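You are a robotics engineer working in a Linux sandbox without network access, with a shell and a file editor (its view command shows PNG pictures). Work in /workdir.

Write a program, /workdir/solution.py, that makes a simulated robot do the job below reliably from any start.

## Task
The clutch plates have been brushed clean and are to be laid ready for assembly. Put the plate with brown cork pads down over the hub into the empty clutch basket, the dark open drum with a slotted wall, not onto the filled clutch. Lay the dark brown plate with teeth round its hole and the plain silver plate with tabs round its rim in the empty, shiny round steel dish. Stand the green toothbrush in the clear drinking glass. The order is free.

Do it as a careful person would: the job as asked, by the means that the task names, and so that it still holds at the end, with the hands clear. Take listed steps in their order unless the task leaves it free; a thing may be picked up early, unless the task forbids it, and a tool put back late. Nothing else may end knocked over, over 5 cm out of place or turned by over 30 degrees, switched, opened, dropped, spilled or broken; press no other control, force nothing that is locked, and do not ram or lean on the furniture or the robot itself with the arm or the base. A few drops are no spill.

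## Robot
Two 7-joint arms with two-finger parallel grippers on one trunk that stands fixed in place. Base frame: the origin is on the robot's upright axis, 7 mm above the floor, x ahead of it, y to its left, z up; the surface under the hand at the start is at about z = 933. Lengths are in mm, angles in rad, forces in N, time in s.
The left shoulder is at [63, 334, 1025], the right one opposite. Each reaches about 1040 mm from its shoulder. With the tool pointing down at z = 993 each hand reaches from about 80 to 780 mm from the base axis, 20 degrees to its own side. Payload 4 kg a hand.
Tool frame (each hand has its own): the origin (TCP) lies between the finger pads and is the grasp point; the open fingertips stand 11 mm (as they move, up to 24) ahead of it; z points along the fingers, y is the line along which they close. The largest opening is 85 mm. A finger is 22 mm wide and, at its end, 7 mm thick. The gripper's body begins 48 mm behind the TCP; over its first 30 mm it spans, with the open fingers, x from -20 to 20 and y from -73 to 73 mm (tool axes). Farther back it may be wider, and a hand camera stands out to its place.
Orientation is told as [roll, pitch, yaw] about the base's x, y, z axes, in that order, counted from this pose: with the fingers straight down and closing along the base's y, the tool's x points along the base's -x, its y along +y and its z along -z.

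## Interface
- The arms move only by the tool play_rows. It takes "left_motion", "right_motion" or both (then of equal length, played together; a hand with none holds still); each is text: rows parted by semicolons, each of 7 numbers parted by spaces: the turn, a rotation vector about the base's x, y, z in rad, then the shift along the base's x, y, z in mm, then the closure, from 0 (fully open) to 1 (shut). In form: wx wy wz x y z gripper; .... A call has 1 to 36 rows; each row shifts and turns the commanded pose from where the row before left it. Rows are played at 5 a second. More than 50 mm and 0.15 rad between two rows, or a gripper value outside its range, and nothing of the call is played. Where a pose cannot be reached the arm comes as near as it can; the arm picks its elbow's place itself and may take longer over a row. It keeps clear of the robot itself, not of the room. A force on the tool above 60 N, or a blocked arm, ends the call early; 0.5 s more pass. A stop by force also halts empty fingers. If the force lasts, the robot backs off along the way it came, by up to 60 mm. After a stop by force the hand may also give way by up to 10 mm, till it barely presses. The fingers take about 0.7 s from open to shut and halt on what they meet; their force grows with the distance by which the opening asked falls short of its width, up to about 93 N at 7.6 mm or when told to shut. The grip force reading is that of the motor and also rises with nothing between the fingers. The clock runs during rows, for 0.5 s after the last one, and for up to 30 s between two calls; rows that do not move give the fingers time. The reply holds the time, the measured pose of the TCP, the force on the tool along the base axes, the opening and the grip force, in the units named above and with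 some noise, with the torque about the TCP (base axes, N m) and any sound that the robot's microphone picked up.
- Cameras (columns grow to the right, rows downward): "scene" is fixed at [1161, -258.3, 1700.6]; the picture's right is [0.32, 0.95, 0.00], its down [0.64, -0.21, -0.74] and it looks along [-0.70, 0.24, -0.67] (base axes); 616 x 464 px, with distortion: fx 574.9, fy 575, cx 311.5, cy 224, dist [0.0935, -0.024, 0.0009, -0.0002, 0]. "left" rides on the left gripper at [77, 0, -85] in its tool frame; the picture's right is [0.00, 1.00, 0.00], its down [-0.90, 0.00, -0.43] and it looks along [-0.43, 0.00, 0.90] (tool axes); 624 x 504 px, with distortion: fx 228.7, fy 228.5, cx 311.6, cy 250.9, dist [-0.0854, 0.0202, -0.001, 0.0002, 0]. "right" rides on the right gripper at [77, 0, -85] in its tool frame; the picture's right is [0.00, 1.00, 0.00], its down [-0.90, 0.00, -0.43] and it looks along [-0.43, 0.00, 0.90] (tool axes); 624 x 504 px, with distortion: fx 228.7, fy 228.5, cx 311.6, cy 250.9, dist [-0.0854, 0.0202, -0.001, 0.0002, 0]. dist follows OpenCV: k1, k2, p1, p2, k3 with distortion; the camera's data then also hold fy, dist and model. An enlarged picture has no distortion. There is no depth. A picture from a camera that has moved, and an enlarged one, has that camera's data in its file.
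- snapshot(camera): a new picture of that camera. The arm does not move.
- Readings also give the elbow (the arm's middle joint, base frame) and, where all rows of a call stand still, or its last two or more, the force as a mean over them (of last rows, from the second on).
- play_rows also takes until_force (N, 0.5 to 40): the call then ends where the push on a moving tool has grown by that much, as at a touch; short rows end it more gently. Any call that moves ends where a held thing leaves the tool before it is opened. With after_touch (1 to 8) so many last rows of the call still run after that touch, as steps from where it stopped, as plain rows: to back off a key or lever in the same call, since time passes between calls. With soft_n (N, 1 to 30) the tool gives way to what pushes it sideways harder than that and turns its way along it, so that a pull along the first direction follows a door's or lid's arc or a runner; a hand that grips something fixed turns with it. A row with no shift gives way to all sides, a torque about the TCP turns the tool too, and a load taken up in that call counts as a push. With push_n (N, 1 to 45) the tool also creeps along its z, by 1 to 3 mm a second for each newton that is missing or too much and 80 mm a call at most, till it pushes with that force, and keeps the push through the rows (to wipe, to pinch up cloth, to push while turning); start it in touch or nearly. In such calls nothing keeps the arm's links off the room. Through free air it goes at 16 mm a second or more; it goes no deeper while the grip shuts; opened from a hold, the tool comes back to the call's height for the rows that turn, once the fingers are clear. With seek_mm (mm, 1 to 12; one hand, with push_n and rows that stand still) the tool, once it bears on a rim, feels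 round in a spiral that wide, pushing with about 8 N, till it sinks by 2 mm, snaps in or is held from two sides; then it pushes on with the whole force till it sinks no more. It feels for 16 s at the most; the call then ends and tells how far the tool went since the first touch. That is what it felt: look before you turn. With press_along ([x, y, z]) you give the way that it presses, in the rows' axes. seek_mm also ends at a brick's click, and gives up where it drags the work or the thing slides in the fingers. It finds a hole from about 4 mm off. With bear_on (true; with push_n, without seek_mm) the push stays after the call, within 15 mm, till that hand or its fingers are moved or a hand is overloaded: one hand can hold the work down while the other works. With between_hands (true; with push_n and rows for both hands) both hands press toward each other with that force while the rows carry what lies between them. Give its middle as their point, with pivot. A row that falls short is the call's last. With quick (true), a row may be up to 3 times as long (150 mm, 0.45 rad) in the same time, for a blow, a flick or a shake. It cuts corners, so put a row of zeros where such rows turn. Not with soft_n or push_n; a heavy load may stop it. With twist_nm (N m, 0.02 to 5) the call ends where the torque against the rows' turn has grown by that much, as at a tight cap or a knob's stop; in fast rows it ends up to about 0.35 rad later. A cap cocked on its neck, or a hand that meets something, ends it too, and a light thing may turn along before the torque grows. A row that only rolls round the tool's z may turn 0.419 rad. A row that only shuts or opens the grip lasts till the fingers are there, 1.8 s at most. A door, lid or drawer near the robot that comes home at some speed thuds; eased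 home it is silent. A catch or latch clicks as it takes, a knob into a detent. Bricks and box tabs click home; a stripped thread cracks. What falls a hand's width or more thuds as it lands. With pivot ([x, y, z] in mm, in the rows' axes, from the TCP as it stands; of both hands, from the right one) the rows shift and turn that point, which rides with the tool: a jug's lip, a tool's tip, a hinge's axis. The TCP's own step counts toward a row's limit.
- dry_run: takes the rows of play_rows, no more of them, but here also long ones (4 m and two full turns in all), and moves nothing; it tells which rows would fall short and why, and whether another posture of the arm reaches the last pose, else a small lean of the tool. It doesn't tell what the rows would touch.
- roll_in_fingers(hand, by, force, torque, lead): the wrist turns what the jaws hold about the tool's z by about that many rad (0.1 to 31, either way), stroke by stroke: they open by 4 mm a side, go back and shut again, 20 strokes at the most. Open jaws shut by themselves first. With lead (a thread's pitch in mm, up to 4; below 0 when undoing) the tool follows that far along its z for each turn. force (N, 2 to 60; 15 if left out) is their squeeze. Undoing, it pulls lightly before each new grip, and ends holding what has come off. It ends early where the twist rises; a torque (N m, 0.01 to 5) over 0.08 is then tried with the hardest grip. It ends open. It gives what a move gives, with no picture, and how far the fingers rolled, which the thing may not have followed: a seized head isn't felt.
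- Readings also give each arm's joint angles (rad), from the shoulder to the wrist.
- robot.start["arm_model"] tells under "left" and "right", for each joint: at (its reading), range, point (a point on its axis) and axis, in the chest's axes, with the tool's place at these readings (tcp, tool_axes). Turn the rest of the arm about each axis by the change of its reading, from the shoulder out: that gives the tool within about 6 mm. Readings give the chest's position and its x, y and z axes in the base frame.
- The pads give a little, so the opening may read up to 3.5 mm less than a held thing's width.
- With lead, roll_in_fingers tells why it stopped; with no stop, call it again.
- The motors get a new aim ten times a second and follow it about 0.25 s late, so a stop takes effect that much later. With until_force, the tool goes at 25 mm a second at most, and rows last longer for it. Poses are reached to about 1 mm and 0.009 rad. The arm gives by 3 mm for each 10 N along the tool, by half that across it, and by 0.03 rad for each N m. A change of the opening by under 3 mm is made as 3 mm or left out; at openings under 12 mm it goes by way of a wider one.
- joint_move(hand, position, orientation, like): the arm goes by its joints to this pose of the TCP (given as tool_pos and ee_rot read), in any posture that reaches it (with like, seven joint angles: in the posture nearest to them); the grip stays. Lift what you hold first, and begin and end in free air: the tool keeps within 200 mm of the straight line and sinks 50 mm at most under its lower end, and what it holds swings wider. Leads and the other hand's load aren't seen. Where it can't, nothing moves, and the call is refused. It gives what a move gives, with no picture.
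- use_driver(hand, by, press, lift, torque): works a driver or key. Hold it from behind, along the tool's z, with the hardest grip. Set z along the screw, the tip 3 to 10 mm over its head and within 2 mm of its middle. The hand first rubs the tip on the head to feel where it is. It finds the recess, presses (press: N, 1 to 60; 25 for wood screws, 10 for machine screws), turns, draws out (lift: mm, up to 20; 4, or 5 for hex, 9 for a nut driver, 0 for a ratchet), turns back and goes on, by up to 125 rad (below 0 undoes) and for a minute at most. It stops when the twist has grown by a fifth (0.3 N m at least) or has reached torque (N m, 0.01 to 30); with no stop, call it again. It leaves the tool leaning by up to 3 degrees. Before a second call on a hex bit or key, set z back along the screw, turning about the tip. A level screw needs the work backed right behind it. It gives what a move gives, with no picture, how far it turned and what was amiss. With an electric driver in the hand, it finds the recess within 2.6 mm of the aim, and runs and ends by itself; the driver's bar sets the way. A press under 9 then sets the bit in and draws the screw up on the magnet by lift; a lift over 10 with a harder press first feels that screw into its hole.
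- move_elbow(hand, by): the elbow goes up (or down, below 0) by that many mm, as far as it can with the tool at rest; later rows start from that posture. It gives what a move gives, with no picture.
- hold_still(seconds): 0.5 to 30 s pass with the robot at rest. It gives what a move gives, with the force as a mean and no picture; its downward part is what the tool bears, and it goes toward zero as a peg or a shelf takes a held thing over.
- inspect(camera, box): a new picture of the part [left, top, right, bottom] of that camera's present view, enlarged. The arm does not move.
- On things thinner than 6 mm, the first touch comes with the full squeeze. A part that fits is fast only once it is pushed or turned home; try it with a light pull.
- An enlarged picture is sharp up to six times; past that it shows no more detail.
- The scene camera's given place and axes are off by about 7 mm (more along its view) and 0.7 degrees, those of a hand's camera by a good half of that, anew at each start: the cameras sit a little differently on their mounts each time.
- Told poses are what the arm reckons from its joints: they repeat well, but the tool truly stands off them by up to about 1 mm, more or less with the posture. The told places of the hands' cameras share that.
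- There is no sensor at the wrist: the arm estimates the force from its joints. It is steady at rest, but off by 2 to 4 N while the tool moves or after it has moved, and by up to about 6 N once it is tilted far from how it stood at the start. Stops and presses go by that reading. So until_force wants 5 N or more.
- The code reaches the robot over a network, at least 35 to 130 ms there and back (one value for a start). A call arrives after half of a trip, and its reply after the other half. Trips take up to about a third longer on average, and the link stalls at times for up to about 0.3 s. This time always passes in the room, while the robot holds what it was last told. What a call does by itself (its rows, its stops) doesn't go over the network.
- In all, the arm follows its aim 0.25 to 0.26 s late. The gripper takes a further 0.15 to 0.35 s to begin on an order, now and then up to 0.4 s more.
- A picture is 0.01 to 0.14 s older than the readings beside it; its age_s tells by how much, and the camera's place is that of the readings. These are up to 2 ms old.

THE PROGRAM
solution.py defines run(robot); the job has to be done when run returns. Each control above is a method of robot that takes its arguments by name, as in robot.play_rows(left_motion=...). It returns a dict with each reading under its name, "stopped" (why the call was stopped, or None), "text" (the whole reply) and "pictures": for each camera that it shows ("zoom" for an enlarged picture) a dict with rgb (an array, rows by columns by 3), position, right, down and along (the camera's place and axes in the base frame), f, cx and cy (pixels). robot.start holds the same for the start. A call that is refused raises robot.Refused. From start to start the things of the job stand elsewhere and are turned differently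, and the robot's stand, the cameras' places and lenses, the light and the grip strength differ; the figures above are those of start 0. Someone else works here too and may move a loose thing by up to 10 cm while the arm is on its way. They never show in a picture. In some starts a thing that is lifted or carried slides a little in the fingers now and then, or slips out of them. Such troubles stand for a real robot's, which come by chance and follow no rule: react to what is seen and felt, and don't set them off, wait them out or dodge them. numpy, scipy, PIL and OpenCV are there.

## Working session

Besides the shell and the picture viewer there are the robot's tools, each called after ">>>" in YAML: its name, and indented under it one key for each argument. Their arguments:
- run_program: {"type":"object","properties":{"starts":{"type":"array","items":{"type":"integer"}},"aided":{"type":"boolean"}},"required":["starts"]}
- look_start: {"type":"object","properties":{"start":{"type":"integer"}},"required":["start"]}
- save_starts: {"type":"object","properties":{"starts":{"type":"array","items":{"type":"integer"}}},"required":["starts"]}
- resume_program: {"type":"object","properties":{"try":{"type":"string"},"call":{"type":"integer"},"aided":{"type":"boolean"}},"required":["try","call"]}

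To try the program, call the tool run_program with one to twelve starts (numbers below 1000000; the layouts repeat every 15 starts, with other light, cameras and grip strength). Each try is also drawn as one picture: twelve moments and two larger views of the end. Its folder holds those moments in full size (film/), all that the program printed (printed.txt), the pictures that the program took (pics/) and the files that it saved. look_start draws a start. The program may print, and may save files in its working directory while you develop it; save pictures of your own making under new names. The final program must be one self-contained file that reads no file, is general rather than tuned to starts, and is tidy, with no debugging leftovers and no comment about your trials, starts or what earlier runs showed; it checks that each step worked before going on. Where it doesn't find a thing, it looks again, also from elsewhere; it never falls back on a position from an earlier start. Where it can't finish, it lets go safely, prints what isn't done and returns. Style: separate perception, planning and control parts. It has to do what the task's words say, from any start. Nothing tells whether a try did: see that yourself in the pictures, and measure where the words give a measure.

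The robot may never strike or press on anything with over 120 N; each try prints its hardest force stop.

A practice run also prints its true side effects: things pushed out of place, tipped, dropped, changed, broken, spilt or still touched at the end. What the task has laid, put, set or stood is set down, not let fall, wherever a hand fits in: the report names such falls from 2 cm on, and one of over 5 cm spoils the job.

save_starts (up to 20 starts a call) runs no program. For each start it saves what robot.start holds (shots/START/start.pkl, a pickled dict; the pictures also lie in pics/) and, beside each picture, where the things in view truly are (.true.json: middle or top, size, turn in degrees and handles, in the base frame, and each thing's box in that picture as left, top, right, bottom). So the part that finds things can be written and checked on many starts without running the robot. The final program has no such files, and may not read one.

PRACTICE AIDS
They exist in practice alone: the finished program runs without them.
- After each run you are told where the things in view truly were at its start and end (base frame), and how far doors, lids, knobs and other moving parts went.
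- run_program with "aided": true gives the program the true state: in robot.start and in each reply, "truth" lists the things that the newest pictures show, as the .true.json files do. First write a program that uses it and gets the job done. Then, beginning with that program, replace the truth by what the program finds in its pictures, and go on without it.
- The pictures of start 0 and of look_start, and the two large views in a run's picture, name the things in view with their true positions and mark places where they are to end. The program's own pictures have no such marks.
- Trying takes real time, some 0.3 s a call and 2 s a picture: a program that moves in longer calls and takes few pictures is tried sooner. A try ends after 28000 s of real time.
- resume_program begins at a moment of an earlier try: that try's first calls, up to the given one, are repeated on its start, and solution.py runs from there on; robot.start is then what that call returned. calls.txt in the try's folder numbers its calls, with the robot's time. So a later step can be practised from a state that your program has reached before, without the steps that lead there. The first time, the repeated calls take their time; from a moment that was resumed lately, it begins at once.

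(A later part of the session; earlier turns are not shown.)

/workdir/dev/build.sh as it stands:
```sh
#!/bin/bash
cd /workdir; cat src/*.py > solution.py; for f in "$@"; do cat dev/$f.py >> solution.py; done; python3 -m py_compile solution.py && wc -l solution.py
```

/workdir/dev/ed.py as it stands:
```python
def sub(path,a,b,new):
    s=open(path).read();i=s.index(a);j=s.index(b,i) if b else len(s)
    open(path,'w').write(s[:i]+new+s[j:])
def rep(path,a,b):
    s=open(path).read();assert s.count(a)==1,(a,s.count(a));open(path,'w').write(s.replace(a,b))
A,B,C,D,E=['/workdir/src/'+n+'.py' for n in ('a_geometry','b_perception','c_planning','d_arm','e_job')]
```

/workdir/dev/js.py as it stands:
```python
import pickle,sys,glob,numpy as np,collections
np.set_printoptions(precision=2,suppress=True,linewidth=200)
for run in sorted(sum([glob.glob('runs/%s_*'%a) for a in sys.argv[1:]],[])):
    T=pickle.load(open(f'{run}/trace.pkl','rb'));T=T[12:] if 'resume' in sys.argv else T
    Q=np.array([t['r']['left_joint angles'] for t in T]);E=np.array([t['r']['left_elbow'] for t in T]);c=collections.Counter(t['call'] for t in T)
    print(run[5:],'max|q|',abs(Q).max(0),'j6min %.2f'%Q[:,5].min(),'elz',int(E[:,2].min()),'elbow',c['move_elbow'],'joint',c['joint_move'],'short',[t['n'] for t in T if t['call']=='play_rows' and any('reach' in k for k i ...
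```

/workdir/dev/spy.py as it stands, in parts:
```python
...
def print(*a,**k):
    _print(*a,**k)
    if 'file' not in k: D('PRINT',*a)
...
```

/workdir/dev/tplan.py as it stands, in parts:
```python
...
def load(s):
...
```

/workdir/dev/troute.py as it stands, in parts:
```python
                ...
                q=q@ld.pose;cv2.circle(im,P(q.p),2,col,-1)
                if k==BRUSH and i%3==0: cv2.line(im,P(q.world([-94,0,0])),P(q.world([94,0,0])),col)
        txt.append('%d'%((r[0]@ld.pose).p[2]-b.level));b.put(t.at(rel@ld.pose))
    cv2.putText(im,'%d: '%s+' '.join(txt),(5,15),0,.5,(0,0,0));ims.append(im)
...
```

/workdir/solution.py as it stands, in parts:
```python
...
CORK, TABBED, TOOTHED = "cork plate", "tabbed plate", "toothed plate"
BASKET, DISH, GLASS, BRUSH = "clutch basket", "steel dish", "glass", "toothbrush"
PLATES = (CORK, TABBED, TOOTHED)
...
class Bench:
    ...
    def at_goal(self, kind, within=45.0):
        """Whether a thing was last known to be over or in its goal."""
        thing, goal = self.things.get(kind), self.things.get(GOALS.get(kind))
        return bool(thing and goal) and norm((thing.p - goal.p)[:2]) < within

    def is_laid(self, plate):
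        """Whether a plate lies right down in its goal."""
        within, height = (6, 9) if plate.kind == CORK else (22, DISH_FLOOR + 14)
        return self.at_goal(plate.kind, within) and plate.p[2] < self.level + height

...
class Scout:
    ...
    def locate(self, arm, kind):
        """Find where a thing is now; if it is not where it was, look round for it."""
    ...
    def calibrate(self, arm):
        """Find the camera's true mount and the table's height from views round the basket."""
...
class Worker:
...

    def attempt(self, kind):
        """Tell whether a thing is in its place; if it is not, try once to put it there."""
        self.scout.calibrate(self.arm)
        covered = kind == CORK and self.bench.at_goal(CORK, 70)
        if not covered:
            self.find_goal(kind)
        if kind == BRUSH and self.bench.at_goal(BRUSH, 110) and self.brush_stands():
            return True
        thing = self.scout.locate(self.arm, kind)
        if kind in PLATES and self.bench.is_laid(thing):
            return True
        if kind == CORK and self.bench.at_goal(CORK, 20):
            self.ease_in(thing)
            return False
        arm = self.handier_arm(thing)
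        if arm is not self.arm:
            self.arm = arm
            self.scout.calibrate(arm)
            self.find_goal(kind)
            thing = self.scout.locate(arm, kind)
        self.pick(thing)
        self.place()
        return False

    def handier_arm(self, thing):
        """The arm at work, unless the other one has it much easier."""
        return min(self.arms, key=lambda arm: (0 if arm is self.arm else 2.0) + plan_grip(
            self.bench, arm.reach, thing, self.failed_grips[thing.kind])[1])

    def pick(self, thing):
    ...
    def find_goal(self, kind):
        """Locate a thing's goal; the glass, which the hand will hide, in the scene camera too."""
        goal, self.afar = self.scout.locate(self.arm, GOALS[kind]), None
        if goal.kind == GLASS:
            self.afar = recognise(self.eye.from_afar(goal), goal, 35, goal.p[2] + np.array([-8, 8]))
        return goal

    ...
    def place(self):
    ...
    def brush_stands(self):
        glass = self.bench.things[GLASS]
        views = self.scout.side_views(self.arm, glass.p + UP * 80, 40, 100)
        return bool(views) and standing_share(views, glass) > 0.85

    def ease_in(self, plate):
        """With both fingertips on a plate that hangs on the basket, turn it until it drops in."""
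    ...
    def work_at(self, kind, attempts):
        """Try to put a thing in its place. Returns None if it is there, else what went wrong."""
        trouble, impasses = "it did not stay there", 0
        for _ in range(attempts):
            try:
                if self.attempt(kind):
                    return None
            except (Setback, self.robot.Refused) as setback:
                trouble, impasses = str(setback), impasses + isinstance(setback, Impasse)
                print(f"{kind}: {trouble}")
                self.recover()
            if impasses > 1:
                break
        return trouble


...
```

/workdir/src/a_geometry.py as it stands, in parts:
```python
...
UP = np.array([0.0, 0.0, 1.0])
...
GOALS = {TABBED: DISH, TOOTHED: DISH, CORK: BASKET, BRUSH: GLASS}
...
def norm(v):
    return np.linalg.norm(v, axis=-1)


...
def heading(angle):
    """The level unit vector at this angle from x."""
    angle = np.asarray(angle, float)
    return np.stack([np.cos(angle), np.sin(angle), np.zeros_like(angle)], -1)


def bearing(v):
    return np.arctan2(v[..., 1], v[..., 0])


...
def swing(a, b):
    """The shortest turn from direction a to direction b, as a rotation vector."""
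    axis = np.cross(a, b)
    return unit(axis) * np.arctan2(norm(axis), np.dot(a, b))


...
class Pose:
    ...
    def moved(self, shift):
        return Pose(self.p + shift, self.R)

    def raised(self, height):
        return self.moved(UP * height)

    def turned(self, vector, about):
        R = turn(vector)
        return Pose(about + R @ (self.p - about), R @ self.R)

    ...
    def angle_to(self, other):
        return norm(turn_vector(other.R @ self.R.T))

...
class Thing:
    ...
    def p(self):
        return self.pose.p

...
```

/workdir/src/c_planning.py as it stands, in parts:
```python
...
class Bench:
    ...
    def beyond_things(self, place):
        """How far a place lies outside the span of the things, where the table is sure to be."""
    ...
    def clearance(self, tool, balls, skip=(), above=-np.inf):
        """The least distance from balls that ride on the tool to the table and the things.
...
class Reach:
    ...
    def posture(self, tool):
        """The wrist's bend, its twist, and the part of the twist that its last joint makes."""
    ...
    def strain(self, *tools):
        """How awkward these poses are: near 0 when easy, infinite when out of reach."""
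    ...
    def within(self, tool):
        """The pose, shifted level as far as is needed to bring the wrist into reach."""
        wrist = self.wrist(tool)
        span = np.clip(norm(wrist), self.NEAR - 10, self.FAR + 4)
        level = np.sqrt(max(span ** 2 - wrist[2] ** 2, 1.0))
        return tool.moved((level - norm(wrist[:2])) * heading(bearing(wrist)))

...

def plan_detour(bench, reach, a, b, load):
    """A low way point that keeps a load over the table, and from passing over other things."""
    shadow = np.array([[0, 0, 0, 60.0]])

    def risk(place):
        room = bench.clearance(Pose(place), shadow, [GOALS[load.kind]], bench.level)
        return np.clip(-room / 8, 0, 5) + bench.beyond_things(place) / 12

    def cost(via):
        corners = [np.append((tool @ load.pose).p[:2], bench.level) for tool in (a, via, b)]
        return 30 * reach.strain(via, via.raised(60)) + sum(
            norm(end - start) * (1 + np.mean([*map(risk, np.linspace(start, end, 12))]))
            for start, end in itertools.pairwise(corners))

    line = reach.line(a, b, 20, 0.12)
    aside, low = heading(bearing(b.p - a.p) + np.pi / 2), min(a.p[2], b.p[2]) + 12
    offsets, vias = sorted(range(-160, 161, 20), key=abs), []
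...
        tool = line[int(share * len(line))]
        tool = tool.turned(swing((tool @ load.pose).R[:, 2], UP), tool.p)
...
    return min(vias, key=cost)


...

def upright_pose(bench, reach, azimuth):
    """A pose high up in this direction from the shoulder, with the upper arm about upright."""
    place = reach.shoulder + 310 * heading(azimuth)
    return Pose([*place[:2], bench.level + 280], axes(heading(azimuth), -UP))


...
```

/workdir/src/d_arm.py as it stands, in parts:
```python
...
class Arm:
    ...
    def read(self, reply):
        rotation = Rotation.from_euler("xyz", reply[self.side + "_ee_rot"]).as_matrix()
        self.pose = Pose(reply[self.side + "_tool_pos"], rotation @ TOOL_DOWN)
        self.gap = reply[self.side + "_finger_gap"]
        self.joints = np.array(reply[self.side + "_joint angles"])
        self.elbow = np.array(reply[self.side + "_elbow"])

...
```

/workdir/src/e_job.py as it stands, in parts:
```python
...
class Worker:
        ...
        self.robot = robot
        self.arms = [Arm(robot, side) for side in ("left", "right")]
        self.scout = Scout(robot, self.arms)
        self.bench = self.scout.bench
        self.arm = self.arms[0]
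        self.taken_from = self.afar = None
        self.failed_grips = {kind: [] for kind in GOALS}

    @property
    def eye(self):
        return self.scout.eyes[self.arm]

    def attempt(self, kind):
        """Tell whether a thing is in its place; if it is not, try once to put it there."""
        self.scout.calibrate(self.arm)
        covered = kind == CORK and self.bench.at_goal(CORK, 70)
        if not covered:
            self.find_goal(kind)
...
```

View /workdir/runs/026_start4/film.png

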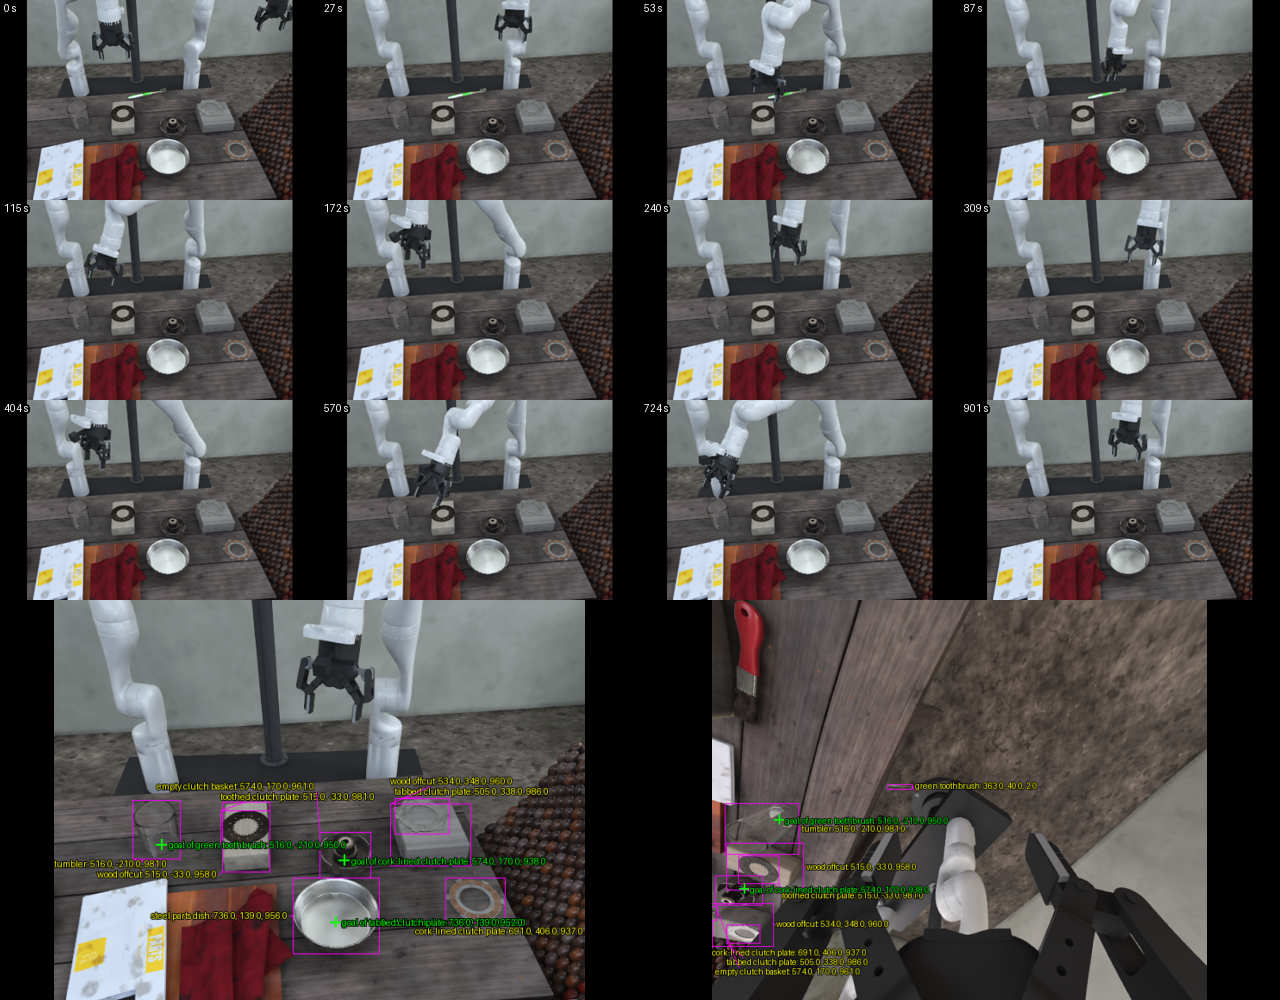

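```bash
cd /workdir && cat > /tmp/e.py <<'EOF'
exec(open('/workdir/dev/ed.py').read())
sub(C,'def plan_detour(','def upright_pose(','''def headroom(bench, tool, balls):
    """By how much a pose has to be raised to be well clear of the table and the things."""
    lift = 0.0
    while (room := bench.clearance(tool.raised(lift), balls)) < 17:
        lift += max(17 - room, 3)
    return lift


def plan_detour(bench, reach, a, b, load):
    """A way point that keeps a load low, level and over bare table for much of its way."""
    shadow = np.array([[0, 0, 0, 60.0]])

    def risk(place):
        room = bench.clearance(Pose(place), shadow, [GOALS[load.kind]], bench.level)
        return np.clip(-room / 8, 0, 5) + bench.beyond_things(place) / 12

    def cost(via):
        corners = [np.append((tool @ load.pose).p[:2], bench.level) for tool in (a, via, b)]
        return 30 * reach.strain(via, via.raised(60)) + sum(
            norm(end - start) * (1 + tilt + np.mean([*map(risk, np.linspace(start, end, 12))]))
            for (start, end), tilt in zip(itertools.pairwise(corners), (0, (b @ load.pose).tilt)))

    line = reach.line(a, b, 20, 0.12)
    aside, low = heading(bearing(b.p - a.p) + np.pi / 2), min(a.p[2], b.p[2])
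    offsets, vias = sorted(range(-160, 161, 20), key=abs), []
    for share, offset in itertools.product((0.5, 0.35, 0.65, 0.2, 0.05), offsets):
        tool = line[int(share * len(line))]
        tool = tool.turned(swing((tool @ load.pose).R[:, 2], UP), tool.p)
        vias.append(tool.moved(aside * offset).raised(low - tool.p[2]))
    return min(vias, key=cost)


def plan_route(bench, reach, a, b, balls, load):
    """Way points from a to b that rise only where the things call for it."""
    corners = [a, b]
    if load and norm((b.p - a.p)[:2]) > 120:
        corners.insert(1, plan_detour(bench, reach, a, b, load))
    line = [a] + [tool for ends in itertools.pairwise(corners)
                  for tool in reach.line(*ends, 12 if load else 20, 0.065)]
    needs = np.array([headroom(bench, tool, balls) for tool in line])
    way = []
    for index in [*range(0, len(line) - 1, 2), len(line) - 1]:
        slope = 12 * np.maximum(abs(np.arange(len(line)) - index) - 2, 0)
        way.append(reach.within(line[index].raised(np.max(needs - slope))))
    return [tool for tool in way if min(tool.apart(a), tool.apart(b)) > 1] + [b]


''')
rep(A,'''    @property
    def yaw(self):''','''    def apart(self, other):
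        """Roughly how far a hand moves from one pose to the other."""
        return norm(other.p - self.p) + 100 * self.angle_to(other)

    @property
    def yaw(self):''')
EOF
python3 /tmp/e.py && sed -i "s/txt.append('%d'%((r\[0\]@ld.pose).p\[2\]-b.level))/txt+=['%d'%((q@ld.pose).p[2]-b.level) for q in r[::3]]*(k==BRUSH)/; s/if k==BRUSH and i%3==0/if k==BRUSH/" dev/troute.py && sed -i 's/out>30 or h==.right./out>50/' dev/troute2.py && (OMP_NUM_THREADS=1 python3 dev/troute2.py 0 2 > /tmp/r0.txt & OMP_NUM_THREADS=1 python3 dev/troute.py;  OMP_NUM_THREADS=1 python3 dev/troute2.py 1 1 > /tmp/r1.txt; wait); cat /tmp/r0.txt /tmp/r1.txt
```

```text
6 cork plate left cost 10.8 bend 0.25-1.32 j7 2.01 out 0 hi 75
120 routes; right 0 cpu 0.4 0.5 {'tabbed': [70, 72], 'toothe': [66, 68], 'cork p': [78, 90], 'toothb': [201, 213]}
11 toothbrush left cost 1.9 bend 0.75-2.03 j7 2.19 out 42 hi 205
60 routes; right 1 cpu 0.4 0.5 {'tabbed': [70, 71], 'toothe': [66, 68], 'cork p': [78, 81], 'toothb': [203, 205]}
```

View /workdir/dev/a.png

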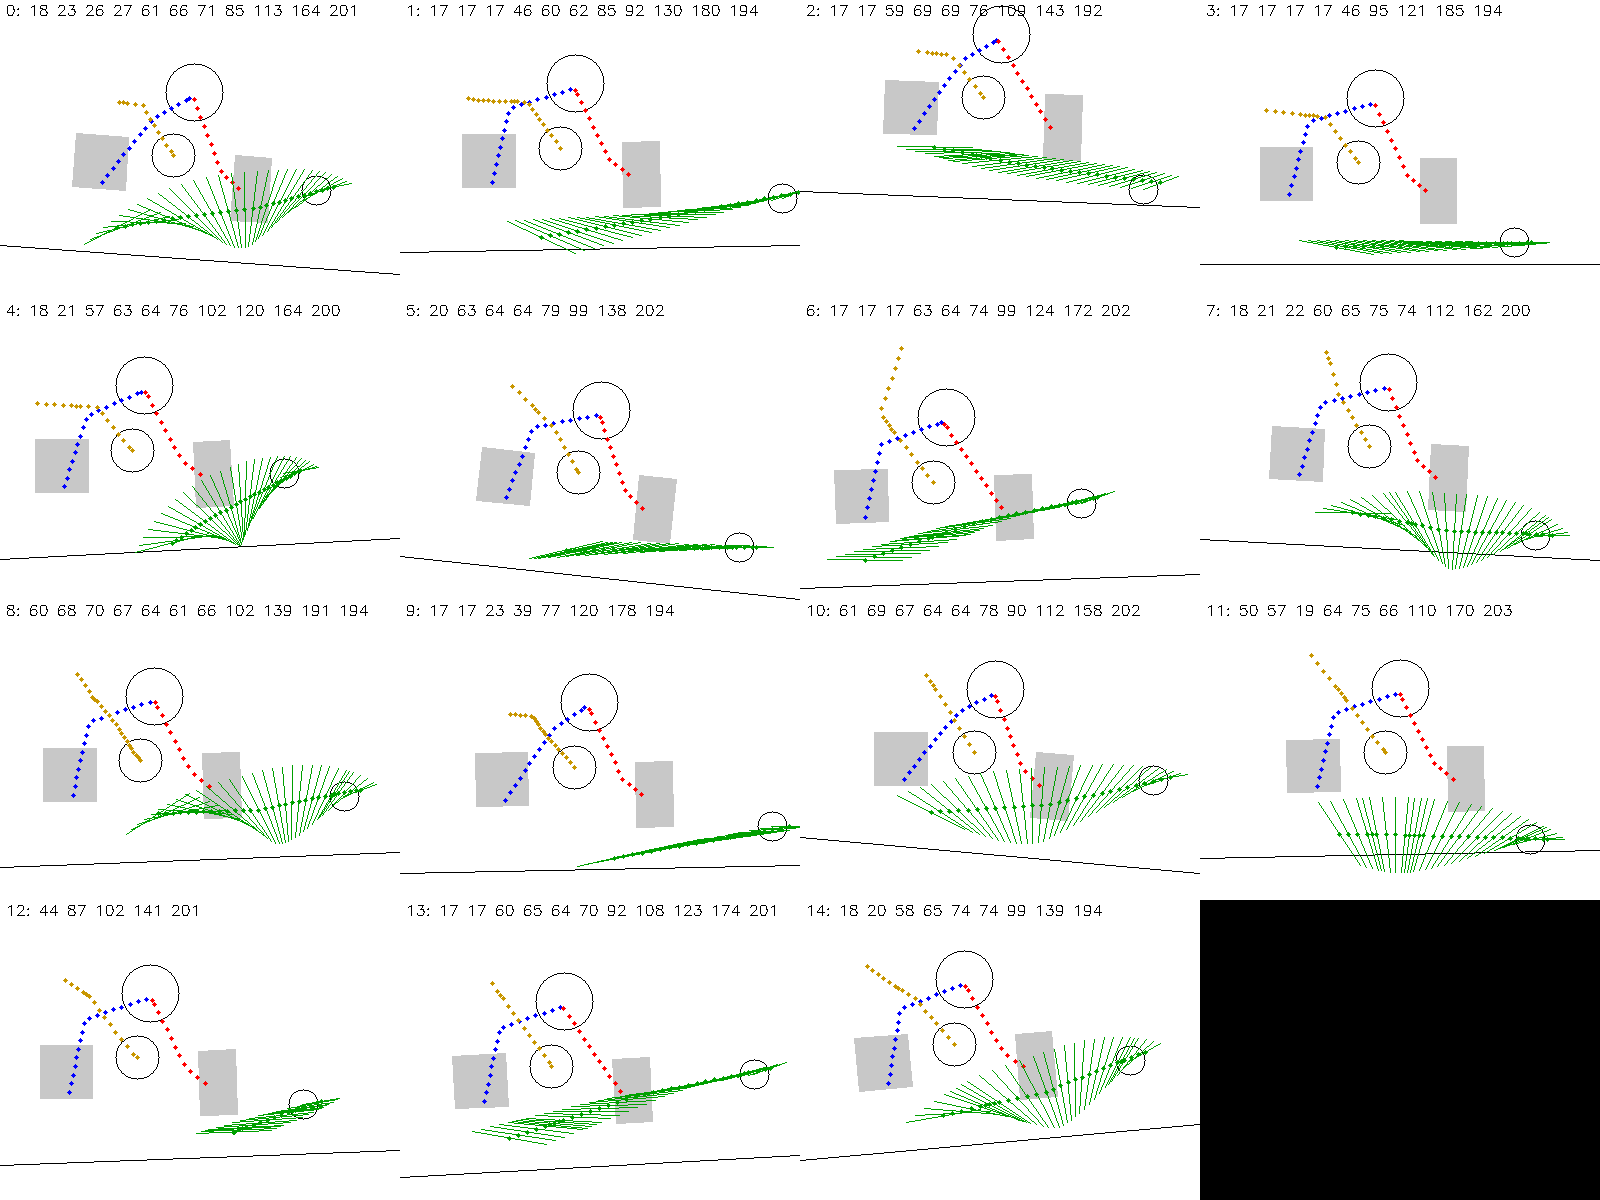

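```bash
cd /workdir && cat > /tmp/e.py <<'EOF'
exec(open('/workdir/dev/ed.py').read())
rep(C,'''        return 30 * reach.strain(via, via.raised(60)) + sum(
''','''        bend = max(reach.posture(tool)[0] for tool in reach.line(via.raised(60), b, 60, 0.4))
        return 30 * reach.strain(via, via.raised(60)) + 3000 * max(bend - 1.88, 0) + sum(
''')
EOF
python3 /tmp/e.py; dev/build.sh spy; cat dev/sum.py
```

```text
1922 solution.py
import sys,glob,re,pickle,numpy as np
# per run: did it end with everything in place (truth as last seen), and the setbacks
for run in sorted(glob.glob('runs/%s_*'%sys.argv[1])):
    L=open(run+'/debug.txt').read().splitlines()
    print(run[5:],L[-1][:12],'|',' | '.join(l.split()[1]+' '+l.split('PRINT ')[1].replace(' plate','').replace('the ','')[:48] for l in L if 'PRINT' in l))
```

>>> run_program:
  starts: [31,32,34,36,37,38,39,40,41,42]
  aided: true

```text
start 31: the program ran to its end; ended at 316 s after 237 calls; force stops 0; side effects: none; picture: runs/027_start31/film.png
truly, at the start (base frame, mm): cork-lined clutch plate middle [704.0, 329.0, 944.0], turned 168.0 degrees; clutch basket top [580.0, 99.0, 945.0], turned -89.0 degrees; toothed clutch plate middle [514.0, -103.0, 988.0], turned -89.0 degrees; steel parts dish middle [741.0, 62.0, 963.0], turned -89.0 degrees; tabbed clutch plate middle [517.0, 269.0, 993.0], turned -89.0 degrees; green toothbrush middle [357.0, 147.0, 950.0], turned -115.0 degrees; tumbler middle [453.0, -457.0, 988.0], turned -118.0 degrees; wood offcut middle [514.0, -103.0, 965.0], turned 1.0 degrees; empty clutch basket middle [580.0, 99.0, 967.0], turned -89.0 degrees
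truly, at the end (base frame, mm): cork-lined clutch plate middle [581.0, 99.0, 947.0], turned 32.0 degrees; clutch basket top [580.0, 99.0, 945.0], turned -89.0 degrees; toothed clutch plate middle [742.0, 56.0, 959.0], turned -91.0 degrees; steel parts dish middle [741.0, 62.0, 963.0], turned -89.0 degrees; tabbed clutch plate middle [742.0, 62.0, 957.0], turned -21.0 degrees; green toothbrush middle [462.0, -483.0, 1035.0], turned -73.0 degrees; tumbler middle [453.0, -457.0, 988.0], turned -118.0 degrees
Done.

start 32: the program ran to its end; ended at 326 s after 251 calls; force stops 0; side effects: none; picture: runs/027_start32/film.png
truly, at the start (base frame, mm): cork-lined clutch plate middle [821.0, 206.0, 944.0], turned -98.0 degrees; clutch basket top [707.0, 42.0, 945.0], turned -92.0 degrees; toothed clutch plate middle [631.0, -156.0, 988.0], turned -92.0 degrees; steel parts dish middle [865.0, -3.0, 963.0], turned -92.0 degrees; tabbed clutch plate middle [651.0, 214.0, 993.0], turned -92.0 degrees; green toothbrush middle [582.0, 164.0, 950.0], turned -91.0 degrees; tumbler middle [478.0, -359.0, 988.0], turned 82.0 degrees; wood offcut middle [631.0, -156.0, 965.0], turned -2.0 degrees
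truly, at the end (base frame, mm): cork-lined clutch plate middle [707.0, 42.0, 947.0], turned -92.0 degrees; clutch basket top [707.0, 42.0, 945.0], turned -92.0 degrees; toothed clutch plate middle [866.0, -6.0, 959.0], turned -110.0 degrees; steel parts dish middle [866.0, -3.0, 963.0], turned -92.0 degrees; tabbed clutch plate middle [866.0, -3.0, 957.0], turned -28.0 degrees; green toothbrush middle [489.0, -384.0, 1035.0], turned -65.0 degrees; tumbler middle [478.0, -359.0, 988.0], turned 82.0 degrees
Done.

start 34: the program ran to its end; ended at 319 s after 245 calls; force stops 0; side effects: none; picture: runs/027_start34/film.png
truly, at the start (base frame, mm): cork-lined clutch plate middle [691.0, 406.0, 937.0], turned -99.0 degrees; clutch basket top [574.0, 170.0, 938.0], turned -87.0 degrees; toothed clutch plate middle [515.0, -33.0, 981.0], turned -87.0 degrees; steel parts dish middle [736.0, 139.0, 956.0], turned -87.0 degrees; tabbed clutch plate middle [505.0, 338.0, 986.0], turned -87.0 degrees; green toothbrush middle [342.0, 70.0, 943.0], turned 105.0 degrees; tumbler middle [516.0, -210.0, 981.0], turned -164.0 degrees; wood offcut middle [515.0, -33.0, 958.0], turned 3.0 degrees; empty clutch basket middle [574.0, 170.0, 961.0], turned -87.0 degrees
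truly, at the end (base frame, mm): cork-lined clutch plate middle [571.0, 170.0, 940.0], turned -147.0 degrees; clutch basket top [572.0, 170.0, 938.0], turned -87.0 degrees; toothed clutch plate middle [738.0, 133.0, 952.0], turned -85.0 degrees; steel parts dish middle [736.0, 139.0, 956.0], turned -87.0 degrees; tabbed clutch plate middle [739.0, 142.0, 950.0], turned -18.0 degrees; green toothbrush middle [521.0, -236.0, 1028.0], turned -78.0 degrees; tumbler middle [516.0, -209.0, 981.0], turned -164.0 degrees
truly, parts that move: idle screw of the near carburettor turns from 0 (shut) to 720 (open) degrees: 0 at the start, 0 to 0 on the way, 0 at the end; idle screw of the far carburettor turns from 0 (shut) to 720 (open) degrees: 0 at the start, 0 to 0 on the way, 0 at the end
Done.

start 36: the program ran to its end; ended at 317 s after 242 calls; force stops 0; side effects: none; picture: runs/027_start36/film.png
truly, at the start (base frame, mm): cork-lined clutch plate middle [830.0, 246.0, 943.0], turned 6.0 degrees; clutch basket top [495.0, 167.0, 944.0], turned -88.0 degrees; toothed clutch plate middle [432.0, -35.0, 987.0], turned -88.0 degrees; steel parts dish middle [656.0, 133.0, 962.0], turned -88.0 degrees; tabbed clutch plate middle [429.0, 336.0, 992.0], turned -88.0 degrees; green toothbrush middle [300.0, 337.0, 948.0], turned -91.0 degrees; tumbler middle [441.0, -204.0, 987.0], turned -60.0 degrees; wood offcut middle [432.0, -35.0, 964.0], turned 2.0 degrees; wood offcut middle [459.0, 346.0, 966.0], turned -88.0 degrees; empty clutch basket middle [495.0, 167.0, 966.0], turned -88.0 degrees; hardwood board middle [688.0, -75.0, 947.0], turned -88.0 degrees; red rag middle [710.0, -44.0, 958.0], its own corners [[573.0, -11.0, 953.0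], [652.0, -139.0, 954.0], [830.0, -118.0, 952.0], [721.0, 55.0, 953.0]], 54% lying open
truly, at the end (base frame, mm): cork-lined clutch plate middle [496.0, 167.0, 946.0], turned -88.0 degrees; clutch basket top [495.0, 167.0, 944.0], turned -88.0 degrees; toothed clutch plate middle [656.0, 131.0, 957.0], turned -121.0 degrees; steel parts dish middle [656.0, 133.0, 962.0], turned -88.0 degrees; tabbed clutch plate middle [659.0, 131.0, 956.0], turned -40.0 degrees; green toothbrush middle [450.0, -229.0, 1033.0], turned -71.0 degrees; tumbler middle [441.0, -204.0, 987.0], turned -60.0 degrees; oiling brush middle [537.0, -497.0, 949.0], turned 92.0 degrees; wood offcut middle [459.0, 346.0, 966.0], turned -88.0 degrees
truly, parts that move: idle screw of the near carburettor turns from 0 (shut) to 720 (open) degrees: 0 at the start, 0 to 0 on the way, 0 at the end
Done.

start 37: the program ran to its end; ended at 314 s after 241 calls; force stops 0; side effects: none; picture: runs/027_start37/film.png
truly, at the start (base frame, mm): cork-lined clutch plate middle [818.0, 183.0, 938.0], turned 161.0 degrees; clutch basket top [585.0, 76.0, 940.0], turned -93.0 degrees; toothed clutch plate middle [505.0, -120.0, 983.0], turned -93.0 degrees; steel parts dish middle [743.0, 28.0, 958.0], turned -93.0 degrees; tabbed clutch plate middle [534.0, 250.0, 988.0], turned -93.0 degrees; green toothbrush middle [418.0, 118.0, 944.0], turned 89.0 degrees; tumbler middle [362.0, -338.0, 983.0], turned 90.0 degrees; wood offcut middle [505.0, -120.0, 959.0], turned -3.0 degrees; wood offcut middle [565.0, 257.0, 962.0], turned -93.0 degrees; empty clutch basket middle [585.0, 76.0, 961.0], turned -93.0 degrees
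truly, at the end (base frame, mm): cork-lined clutch plate middle [586.0, 75.0, 941.0], turned 87.0 degrees; clutch basket top [585.0, 76.0, 940.0], turned -93.0 degrees; toothed clutch plate middle [744.0, 21.0, 953.0], turned -101.0 degrees; steel parts dish middle [743.0, 28.0, 958.0], turned -93.0 degrees; tabbed clutch plate middle [744.0, 29.0, 952.0], turned -29.0 degrees; green toothbrush middle [362.0, -365.0, 1029.0], turned -90.0 degrees; tumbler middle [362.0, -338.0, 983.0], turned 90.0 degrees; oiling brush middle [571.0, -589.0, 944.0], turned 87.0 degrees
Done.

start 38: the program ran to its end; ended at 315 s after 241 calls; force stops 0; side effects: none; picture: runs/027_start38/film.png
truly, at the start (base frame, mm): cork-lined clutch plate middle [764.0, 306.0, 939.0], turned -127.0 degrees; clutch basket top [549.0, 148.0, 941.0], turned -88.0 degrees; toothed clutch plate middle [486.0, -55.0, 983.0], turned -88.0 degrees; steel parts dish middle [710.0, 114.0, 959.0], turned -88.0 degrees; tabbed clutch plate middle [483.0, 317.0, 988.0], turned -88.0 degrees; green toothbrush middle [416.0, 104.0, 945.0], turned 123.0 degrees; tumbler middle [460.0, -360.0, 984.0], turned -53.0 degrees; wood offcut middle [486.0, -55.0, 960.0], turned 2.0 degrees; wood offcut middle [512.0, 327.0, 963.0], turned -88.0 degrees; empty clutch basket middle [549.0, 148.0, 963.0], turned -88.0 degrees
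truly, at the end (base frame, mm): cork-lined clutch plate middle [546.0, 147.0, 942.0], turned 92.0 degrees; clutch basket top [547.0, 148.0, 941.0], turned -88.0 degrees; toothed clutch plate middle [710.0, 106.0, 954.0], turned -86.0 degrees; steel parts dish middle [710.0, 114.0, 959.0], turned -88.0 degrees; tabbed clutch plate middle [714.0, 115.0, 952.0], turned -30.0 degrees; green toothbrush middle [471.0, -384.0, 1030.0], turned -66.0 degrees; tumbler middle [460.0, -360.0, 984.0], turned -53.0 degrees
truly, parts that move: idle screw of the near carburettor turns from 0 (shut) to 720 (open) degrees: 0 at the start, 0 to 0 on the way, 0 at the end
Done.

start 39: the program ran to its end; ended at 330 s after 251 calls; force stops 0; side effects: none; picture: runs/027_start39/film.png
truly, at the start (base frame, mm): cork-lined clutch plate middle [665.0, 225.0, 941.0], turned 157.0 degrees; clutch basket top [532.0, 65.0, 942.0], turned -89.0 degrees; toothed clutch plate middle [464.0, -136.0, 985.0], turned -89.0 degrees; steel parts dish middle [693.0, 26.0, 960.0], turned -89.0 degrees; tabbed clutch plate middle [471.0, 236.0, 990.0], turned -89.0 degrees; green toothbrush middle [304.0, -36.0, 946.0], turned -77.0 degrees; tumbler middle [383.0, -430.0, 985.0], turned -41.0 degrees; wood offcut middle [464.0, -136.0, 962.0], turned 1.0 degrees; empty clutch basket middle [532.0, 65.0, 965.0], turned -89.0 degrees
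truly, at the end (base frame, mm): cork-lined clutch plate middle [532.0, 65.0, 944.0], turned 31.0 degrees; clutch basket top [532.0, 65.0, 942.0], turned -90.0 degrees; toothed clutch plate middle [693.0, 19.0, 955.0], turned -105.0 degrees; steel parts dish middle [693.0, 26.0, 960.0], turned -90.0 degrees; tabbed clutch plate middle [694.0, 29.0, 954.0], turned -28.0 degrees; green toothbrush middle [384.0, -457.0, 1031.0], turned -87.0 degrees; tumbler middle [383.0, -431.0, 985.0], turned -41.0 degrees; oiling brush middle [557.0, -600.0, 947.0], turned 91.0 degrees
Done.

start 40: the program ran to its end; ended at 341 s after 249 calls; force stops 0; side effects: none; picture: runs/027_start40/film.png
truly, at the start (base frame, mm): cork-lined clutch plate middle [762.0, 183.0, 944.0], turned -64.0 degrees; clutch basket top [569.0, 64.0, 945.0], turned -95.0 degrees; toothed clutch plate middle [484.0, -130.0, 988.0], turned -95.0 degrees; steel parts dish middle [726.0, 11.0, 963.0], turned -95.0 degrees; tabbed clutch plate middle [523.0, 239.0, 993.0], turned -95.0 degrees; green toothbrush middle [419.0, 172.0, 949.0], turned 63.0 degrees; tumbler middle [498.0, -383.0, 988.0], turned 148.0 degrees; wood offcut middle [484.0, -130.0, 965.0], turned -5.0 degrees; wood offcut middle [554.0, 246.0, 967.0], turned -95.0 degrees; empty clutch basket middle [569.0, 64.0, 967.0], turned -95.0 degrees
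truly, at the end (base frame, mm): cork-lined clutch plate middle [570.0, 65.0, 947.0], turned -94.0 degrees; clutch basket top [569.0, 64.0, 945.0], turned -95.0 degrees; toothed clutch plate middle [727.0, 7.0, 959.0], turned -101.0 degrees; steel parts dish middle [726.0, 11.0, 963.0], turned -95.0 degrees; tabbed clutch plate middle [729.0, 13.0, 957.0], turned -29.0 degrees; green toothbrush middle [505.0, -409.0, 1034.0], turned -74.0 degrees; tumbler middle [498.0, -383.0, 988.0], turned 147.0 degrees; oiling brush middle [535.0, -600.0, 950.0], turned 85.0 degrees
Done.

start 41: the program ran to its end; ended at 321 s after 253 calls; force stops 0; side effects: none; picture: runs/027_start41/film.png
truly, at the start (base frame, mm): cork-lined clutch plate middle [811.0, 222.0, 949.0], turned -134.0 degrees; clutch basket top [569.0, 36.0, 950.0], turned -89.0 degrees; toothed clutch plate middle [503.0, -165.0, 993.0], turned -89.0 degrees; steel parts dish middle [730.0, 0.0, 968.0], turned -89.0 degrees; tabbed clutch plate middle [505.0, 206.0, 998.0], turned -89.0 degrees; green toothbrush middle [365.0, 152.0, 955.0], turned 34.0 degrees; tumbler middle [352.0, -325.0, 993.0], turned 98.0 degrees; wood offcut middle [503.0, -165.0, 970.0], turned 1.0 degrees; wood offcut middle [535.0, 216.0, 972.0], turned -89.0 degrees; empty clutch basket middle [569.0, 36.0, 972.0], turned -89.0 degrees
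truly, at the end (base frame, mm): cork-lined clutch plate middle [569.0, 36.0, 952.0], turned 151.0 degrees; clutch basket top [569.0, 36.0, 950.0], turned -89.0 degrees; toothed clutch plate middle [731.0, -6.0, 964.0], turned -101.0 degrees; steel parts dish middle [730.0, 0.0, 968.0], turned -89.0 degrees; tabbed clutch plate middle [734.0, 2.0, 962.0], turned -31.0 degrees; green toothbrush middle [351.0, -352.0, 1039.0], turned -92.0 degrees; tumbler middle [352.0, -325.0, 993.0], turned 98.0 degrees
truly, parts that move: idle screw of the near carburettor turns from 0 (shut) to 720 (open) degrees: 0 at the start, 0 to 0 on the way, 0 at the end
Done.

start 42: the program ran to its end; ended at 370 s after 290 calls; force stops 0; side effects: none; picture: runs/027_start42/film.png
truly, at the start (base frame, mm): cork-lined clutch plate middle [750.0, 336.0, 940.0], turned 64.0 degrees; clutch basket top [556.0, 157.0, 941.0], turned -88.0 degrees; toothed clutch plate middle [493.0, -45.0, 984.0], turned -88.0 degrees; steel parts dish middle [717.0, 123.0, 959.0], turned -88.0 degrees; tabbed clutch plate middle [490.0, 326.0, 989.0], turned -88.0 degrees; green toothbrush middle [370.0, -85.0, 945.0], turned -88.0 degrees; tumbler middle [438.0, -258.0, 984.0], turned -166.0 degrees; wood offcut middle [493.0, -45.0, 960.0], turned 2.0 degrees; empty clutch basket middle [556.0, 157.0, 964.0], turned -88.0 degrees; wood offcut middle [519.0, 336.0, 963.0], turned -88.0 degrees
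truly, at the end (base frame, mm): cork-lined clutch plate middle [555.0, 157.0, 943.0], turned 154.0 degrees; clutch basket top [555.0, 158.0, 941.0], turned -88.0 degrees; toothed clutch plate middle [717.0, 116.0, 954.0], turned -56.0 degrees; steel parts dish middle [717.0, 123.0, 959.0], turned -88.0 degrees; tabbed clutch plate middle [719.0, 125.0, 953.0], turned -19.0 degrees; green toothbrush middle [445.0, -284.0, 1030.0], turned -75.0 degrees; tumbler middle [438.0, -258.0, 984.0], turned -166.0 degrees
toothed plate: stopped in row 6 (left hand): the held thing left the tool
toothed plate: stopped in row 7 (left hand): the held thing left the tool
toothbrush: the toothbrush has moved
Done.
```

```bash
cd /workdir; python3 dev/js.py 027 | cut -c1-150; sed -n '/let go tabbed/,/let go cork/p' runs/027_start42/debug.txt | grep -v "look_again\|steel\|elbow" | cut -c1-150 | head -32; python3 - <<'EOF'
import pickle
T=pickle.load(open('/workdir/runs/027_start42/trace.pkl','rb'))
for i,t in enumerate(T):
    if 'left the tool' in (t['r']['stopped'] or ''):
        for u in T[i-2:i+1]: r=u['r'];print(u['n'],r['clock'],r['left_tool_pos'],r['left_finger_gap'],r['left_finger_force'])
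        print([[round(float(x),2) for x in row.split()[2:6]] for row in t['kw']['left_motion'].split(';')]);print(t['r']['stopped'])
EOF
```

```text
027_start31 max|q| [1.5  0.86 1.06 2.09 1.18 1.87 2.25] j6min 0.22 elz 1298 elbow 2 joint 0 short [] right 5
027_start32 max|q| [1.51 1.01 0.94 1.75 0.58 1.87 2.32] j6min 0.41 elz 1247 elbow 2 joint 0 short [] right 4
027_start34 max|q| [1.52 0.8  1.04 2.13 1.   1.84 2.44] j6min 0.49 elz 1322 elbow 3 joint 0 short [] right 5
027_start36 max|q| [1.71 0.92 0.99 2.28 1.14 1.87 2.57] j6min 0.33 elz 1278 elbow 2 joint 0 short [] right 5
027_start37 max|q| [1.35 0.89 0.96 1.99 1.21 1.86 2.56] j6min 0.37 elz 1287 elbow 2 joint 0 short [] right 5
027_start38 max|q| [1.87 0.86 1.03 2.18 0.93 1.89 2.53] j6min 0.48 elz 1301 elbow 4 joint 0 short [] right 5
027_start39 max|q| [1.68 0.87 1.42 2.13 1.17 1.86 2.35] j6min 0.35 elz 1299 elbow 3 joint 0 short [] right 5
027_start40 max|q| [1.53 0.91 0.86 2.04 1.03 1.97 2.61] j6min 0.32 elz 1288 elbow 2 joint 0 short [] right 5
027_start41 max|q| [1.38 0.85 0.85 2.05 1.17 1.91 2.63] j6min 0.28 elz 1302 elbow 2 joint 0 short [] right 5
027_start42 max|q| [1.57 0.91 1.54 2.17 1.09 1.86 2.21] j6min 0.42 elz 1277 elbow 4 joint 0 short [] right 5
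138.8 #96 let go tabbed 720,127,961 t0 s1.014 E 1.9,2.9,9.7 y-1 T0
142.8 #101   recognis [sight] sup 0.99 vis 1.00 tabbed 719,125,952 t0 s1.014 E 0.2,0.3,0.6 y0 T0
146.0 #105   recognis [sight] sup 1.00 vis 1.00 toothe 493,-44,982 t0 s1.000 E 0.1,0.2,-0.4 y0 T0
147.0 #107  block [491.9 -46.1 939. ] 2 [80.8 45.8 43.6] [([493.0, -45.0, 960.0], 2.0)]
159.5 #116  touch left pitch 30 toothe 493,-45,982 t0 s1.001 E -0.7,0.9,-0.3 y1 T0
208.0 #162  drawn depth 7.5 toothe 501,-15,982 t0 s1.001 E -1.2,2.7,-0.3 y1 T0 margin [10.4]
211.9 #165   follow [check_load] sup 0.98 vis 0.57 toothe 501,-14,1000 t1 s1.001 E 0.4,0.4,-0.3 y-0 T1
211.9 #165 picked gap 26.9 force 21.6
214.3 #166   ! play_rows stopped in row 6 (left hand): the held thing left the tool; the comman []
214.3 #166 PRINT toothed plate: stopped in row 6 (left hand): the held thing left the tool
215.6 #167 let go toothe 578,56,980 t0 s1.001 E 42.2,6.7,42.7 y-0 T0
221.4 #172   recognis [sight] NONE toothe 578,56,980 t0 s1.001 E 42.2,6.7,42.7 y-0 T0
223.0 #175   recognis [scan] sup 0.99 vis 1.00 toothe 535,50,937 t1 s1.001 E -0.0,0.5,-0.8 y1 T0
228.4 #178   recognis [sight] sup 0.99 vis 1.00 toothe 535,50,937 t0 s1.001 E -0.4,0.6,-0.4 y1 T0
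242.7 #188  touch left pitch 45 toothe 535,50,937 t0 s1.003 E -0.1,0.8,-0.4 y0 T0
245.6 #191   follow [check_load] sup 0.92 vis 0.53 toothe 534,50,946 t0 s1.003 E -0.1,0.2,-0.2 y1 T0
245.6 #191 picked gap 25.4 force 26.6
249.3 #193   follow [check_load] sup 0.99 vis 0.52 toothe 704,137,1005 t3 s1.003 E -0.6,0.2,-1.1 y0 T4
252.8 #196   ! play_rows stopped in row 7 (left hand): the held thing left the tool; the comman []
252.8 #196 PRINT toothed plate: stopped in row 7 (left hand): the held thing left the tool
254.2 #197 let go toothe 719,124,932 t0 s1.003 E 2.6,8.7,-21.5 y-4 T0
258.8 #202   recognis [sight] sup 0.99 vis 1.00 toothe 715,117,952 t1 s1.003 E -1.0,1.1,-1.1 y0 T0
260.8 #204   recognis [sight] sup 0.99 vis 1.00 clutch 555,157,938 t0 s0.964 E -0.4,0.3,0.9 y0 T0
263.1 #206   recognis [sight] sup 1.00 vis 1.00 cork p 750,336,939 t0 s0.977 E 0.5,0.3,1.6 y-0 T0
277.2 #216  touch left pitch 45 cork p 749,336,938 t0 s0.980 E -0.2,0.8,0.0 y-0 T0
280.6 #219   follow [check_load] sup 1.00 vis 0.59 cork p 749,336,947 t1 s0.980 E -0.6,0.3,0.3 y-0 T0
280.6 #219 picked gap 20.7 force 36.0
288.9 #223   follow [check_load] sup 1.00 vis 0.59 cork p 555,156,1001 t1 s0.980 E -0.1,-0.1,1.1 y0 T1
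288.9 #224   goal clutch 555,157,939 t0 s0.963 E -0.3,0.3,1.0 y0 T0 
291.2 #227   goal clutch 555,157,939 t0 s0.963 E -0.4,0.1,1.0 y0 T0 
291.2 #228   follow [check_load] sup 0.99 vis 0.58 cork p 555,157,983 t1 s0.980 E -0.3,0.6,0.0 y0 T0
293.6 #232   follow [check_load] sup 0.98 vis 0.59 cork p 555,158,983 t0 s0.980 E -0.5,0.1,0.5 y0 T1
163 210.0 [506.7, 22.3, 1002.0] 26.9 21.9
164 211.9 [506.0, 22.5, 1020.3] 26.9 21.6
166 214.3 [580.9, 93.6, 1022.9] 21.1 0.0
[[0.0, 0.0, 0.0, 7.91], [0.01, 12.32, 16.87, 0.0], [0.01, 12.32, 16.87, -7.91], [0.01, 12.32, 16.87, 0.0], [0.01, 20.94, 11.53, 1.48], [0.01, 20.94, 11.53, 1.48], [0.01, 20.94, 11.53, 1.48], [0.01, 20.94, 11.53, 1.48], [0.01, 20.94, 11.53, 1.48], [0.01, 20.94, 11.53, 1.48], [0.01, 20.94, 11.53, 1.48], [0.01, 10.47, 5.76, 0.74]]
stopped in row 6 (left hand): the held thing left the tool; the commanded pose is now the measured one
192 249.3 [673.2, 119.5, 1035.0] 25.4 26.6
195 251.1 [689.0, 106.4, 1026.0] 25.4 26.6
196 252.8 [688.9, 107.1, 996.7] 16.4 0.0
[[0.0, 0.0, 0.0, -4.5], [0.0, 0.0, 0.0, -4.5], [0.0, 0.0, 0.0, -4.5], [0.0, 0.0, 0.0, -4.5], [0.0, 0.0, 0.0, -4.5], [0.0, 0.0, 0.0, -4.5], [0.0, 0.0, 0.0, -4.5], [0.0, 0.0, 0.0, -4.5]]
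stopped in row 7 (left hand): the held thing left the tool; the commanded pose is now the measured one
```

```bash
cd /workdir && cp -r src dev/src_v3 && cat > /tmp/e.py <<'EOF'
exec(open('/workdir/dev/ed.py').read())
sub(E,'    def attempt(self, kind):','    def handier_arm(','''    def find_stray(self, kind):
        """Look at a thing and its goal. Returns the thing, unless it is in its place."""
        self.scout.calibrate(self.arm)
        covered = kind == CORK and self.bench.at_goal(CORK, 70)
        if not covered:
            self.find_goal(kind)
        if kind == BRUSH and self.bench.at_goal(BRUSH, 110) and self.brush_stands():
            return None
        thing = self.scout.locate(self.arm, kind)
        return None if kind in PLATES and self.bench.is_laid(thing) else thing

    def put_away(self, thing):
        if thing.kind == CORK and self.bench.at_goal(CORK, 20):
            self.ease_in(thing)
            return
        arm = self.handier_arm(thing)
        if arm is not self.arm:
            self.arm = arm
            self.scout.calibrate(arm)
            self.find_goal(thing.kind)
            thing = self.scout.locate(arm, thing.kind)
        self.pick(thing)
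        self.place()

''')
rep(E,'''        for _ in range(attempts):
            try:
                if self.attempt(kind):
                    return None
''','''        for attempt in range(attempts + 1):
            try:
                stray = self.find_stray(kind)
                if not stray:
                    return None
                if attempt < attempts:
                    self.put_away(stray)
''')
EOF
python3 /tmp/e.py; dev/build.sh; awk 'length>100{print FILENAME": "FNR}' solution.py; cat > dev/lint.py <<'EOF'
import ast,collections,builtins
src=open('/workdir/solution.py').read();t=ast.parse(src)
use=collections.Counter([n.id for n in ast.walk(t) if isinstance(n,ast.Name) and isinstance(n.ctx,ast.Load)]+[n.attr for n in ast.walk(t) if isinstance(n,ast.Attribute) and isinstance(n.ctx,ast.Load)])
defs=set()
for n in ast.walk(t):
    name=n.name if isinstance(n,(ast.FunctionDef,ast.ClassDef)) else n.id if isinstance(n,ast.Name) and isinstance(n.ctx,ast.Store) else n.attr if isinstance(n,ast.Attribute) and isinstance(n.ctx,ast.Store) else (n.asname or n.name) if isinstance(n,ast.alias) else n.arg if isinstance(n,ast.arg) else n.name if isinstance(n,ast.ExceptHandler) else None
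    if name:
        defs.add(name)
        if not use[name] and not name.startswith('_'): print('unused',name)
for f in ast.walk(t):
    if isinstance(f,ast.FunctionDef):
        u={n.id for n in ast.walk(f) if isinstance(n,ast.Name) and isinstance(n.ctx,ast.Load)}
        s={n.id for n in ast.walk(f) if isinstance(n,ast.Name) and isinstance(n.ctx,ast.Store)}|{a.arg for a in f.args.args}
        if s-u-{'_','self'}: print(f.name,s-u-{'_','self'})
print('undefined',{n.id for n in ast.walk(t) if isinstance(n,ast.Name)}-defs-set(dir(builtins)))
EOF
python3 dev/lint.py
```

```text
1847 solution.py
unused run
undefined set()
```

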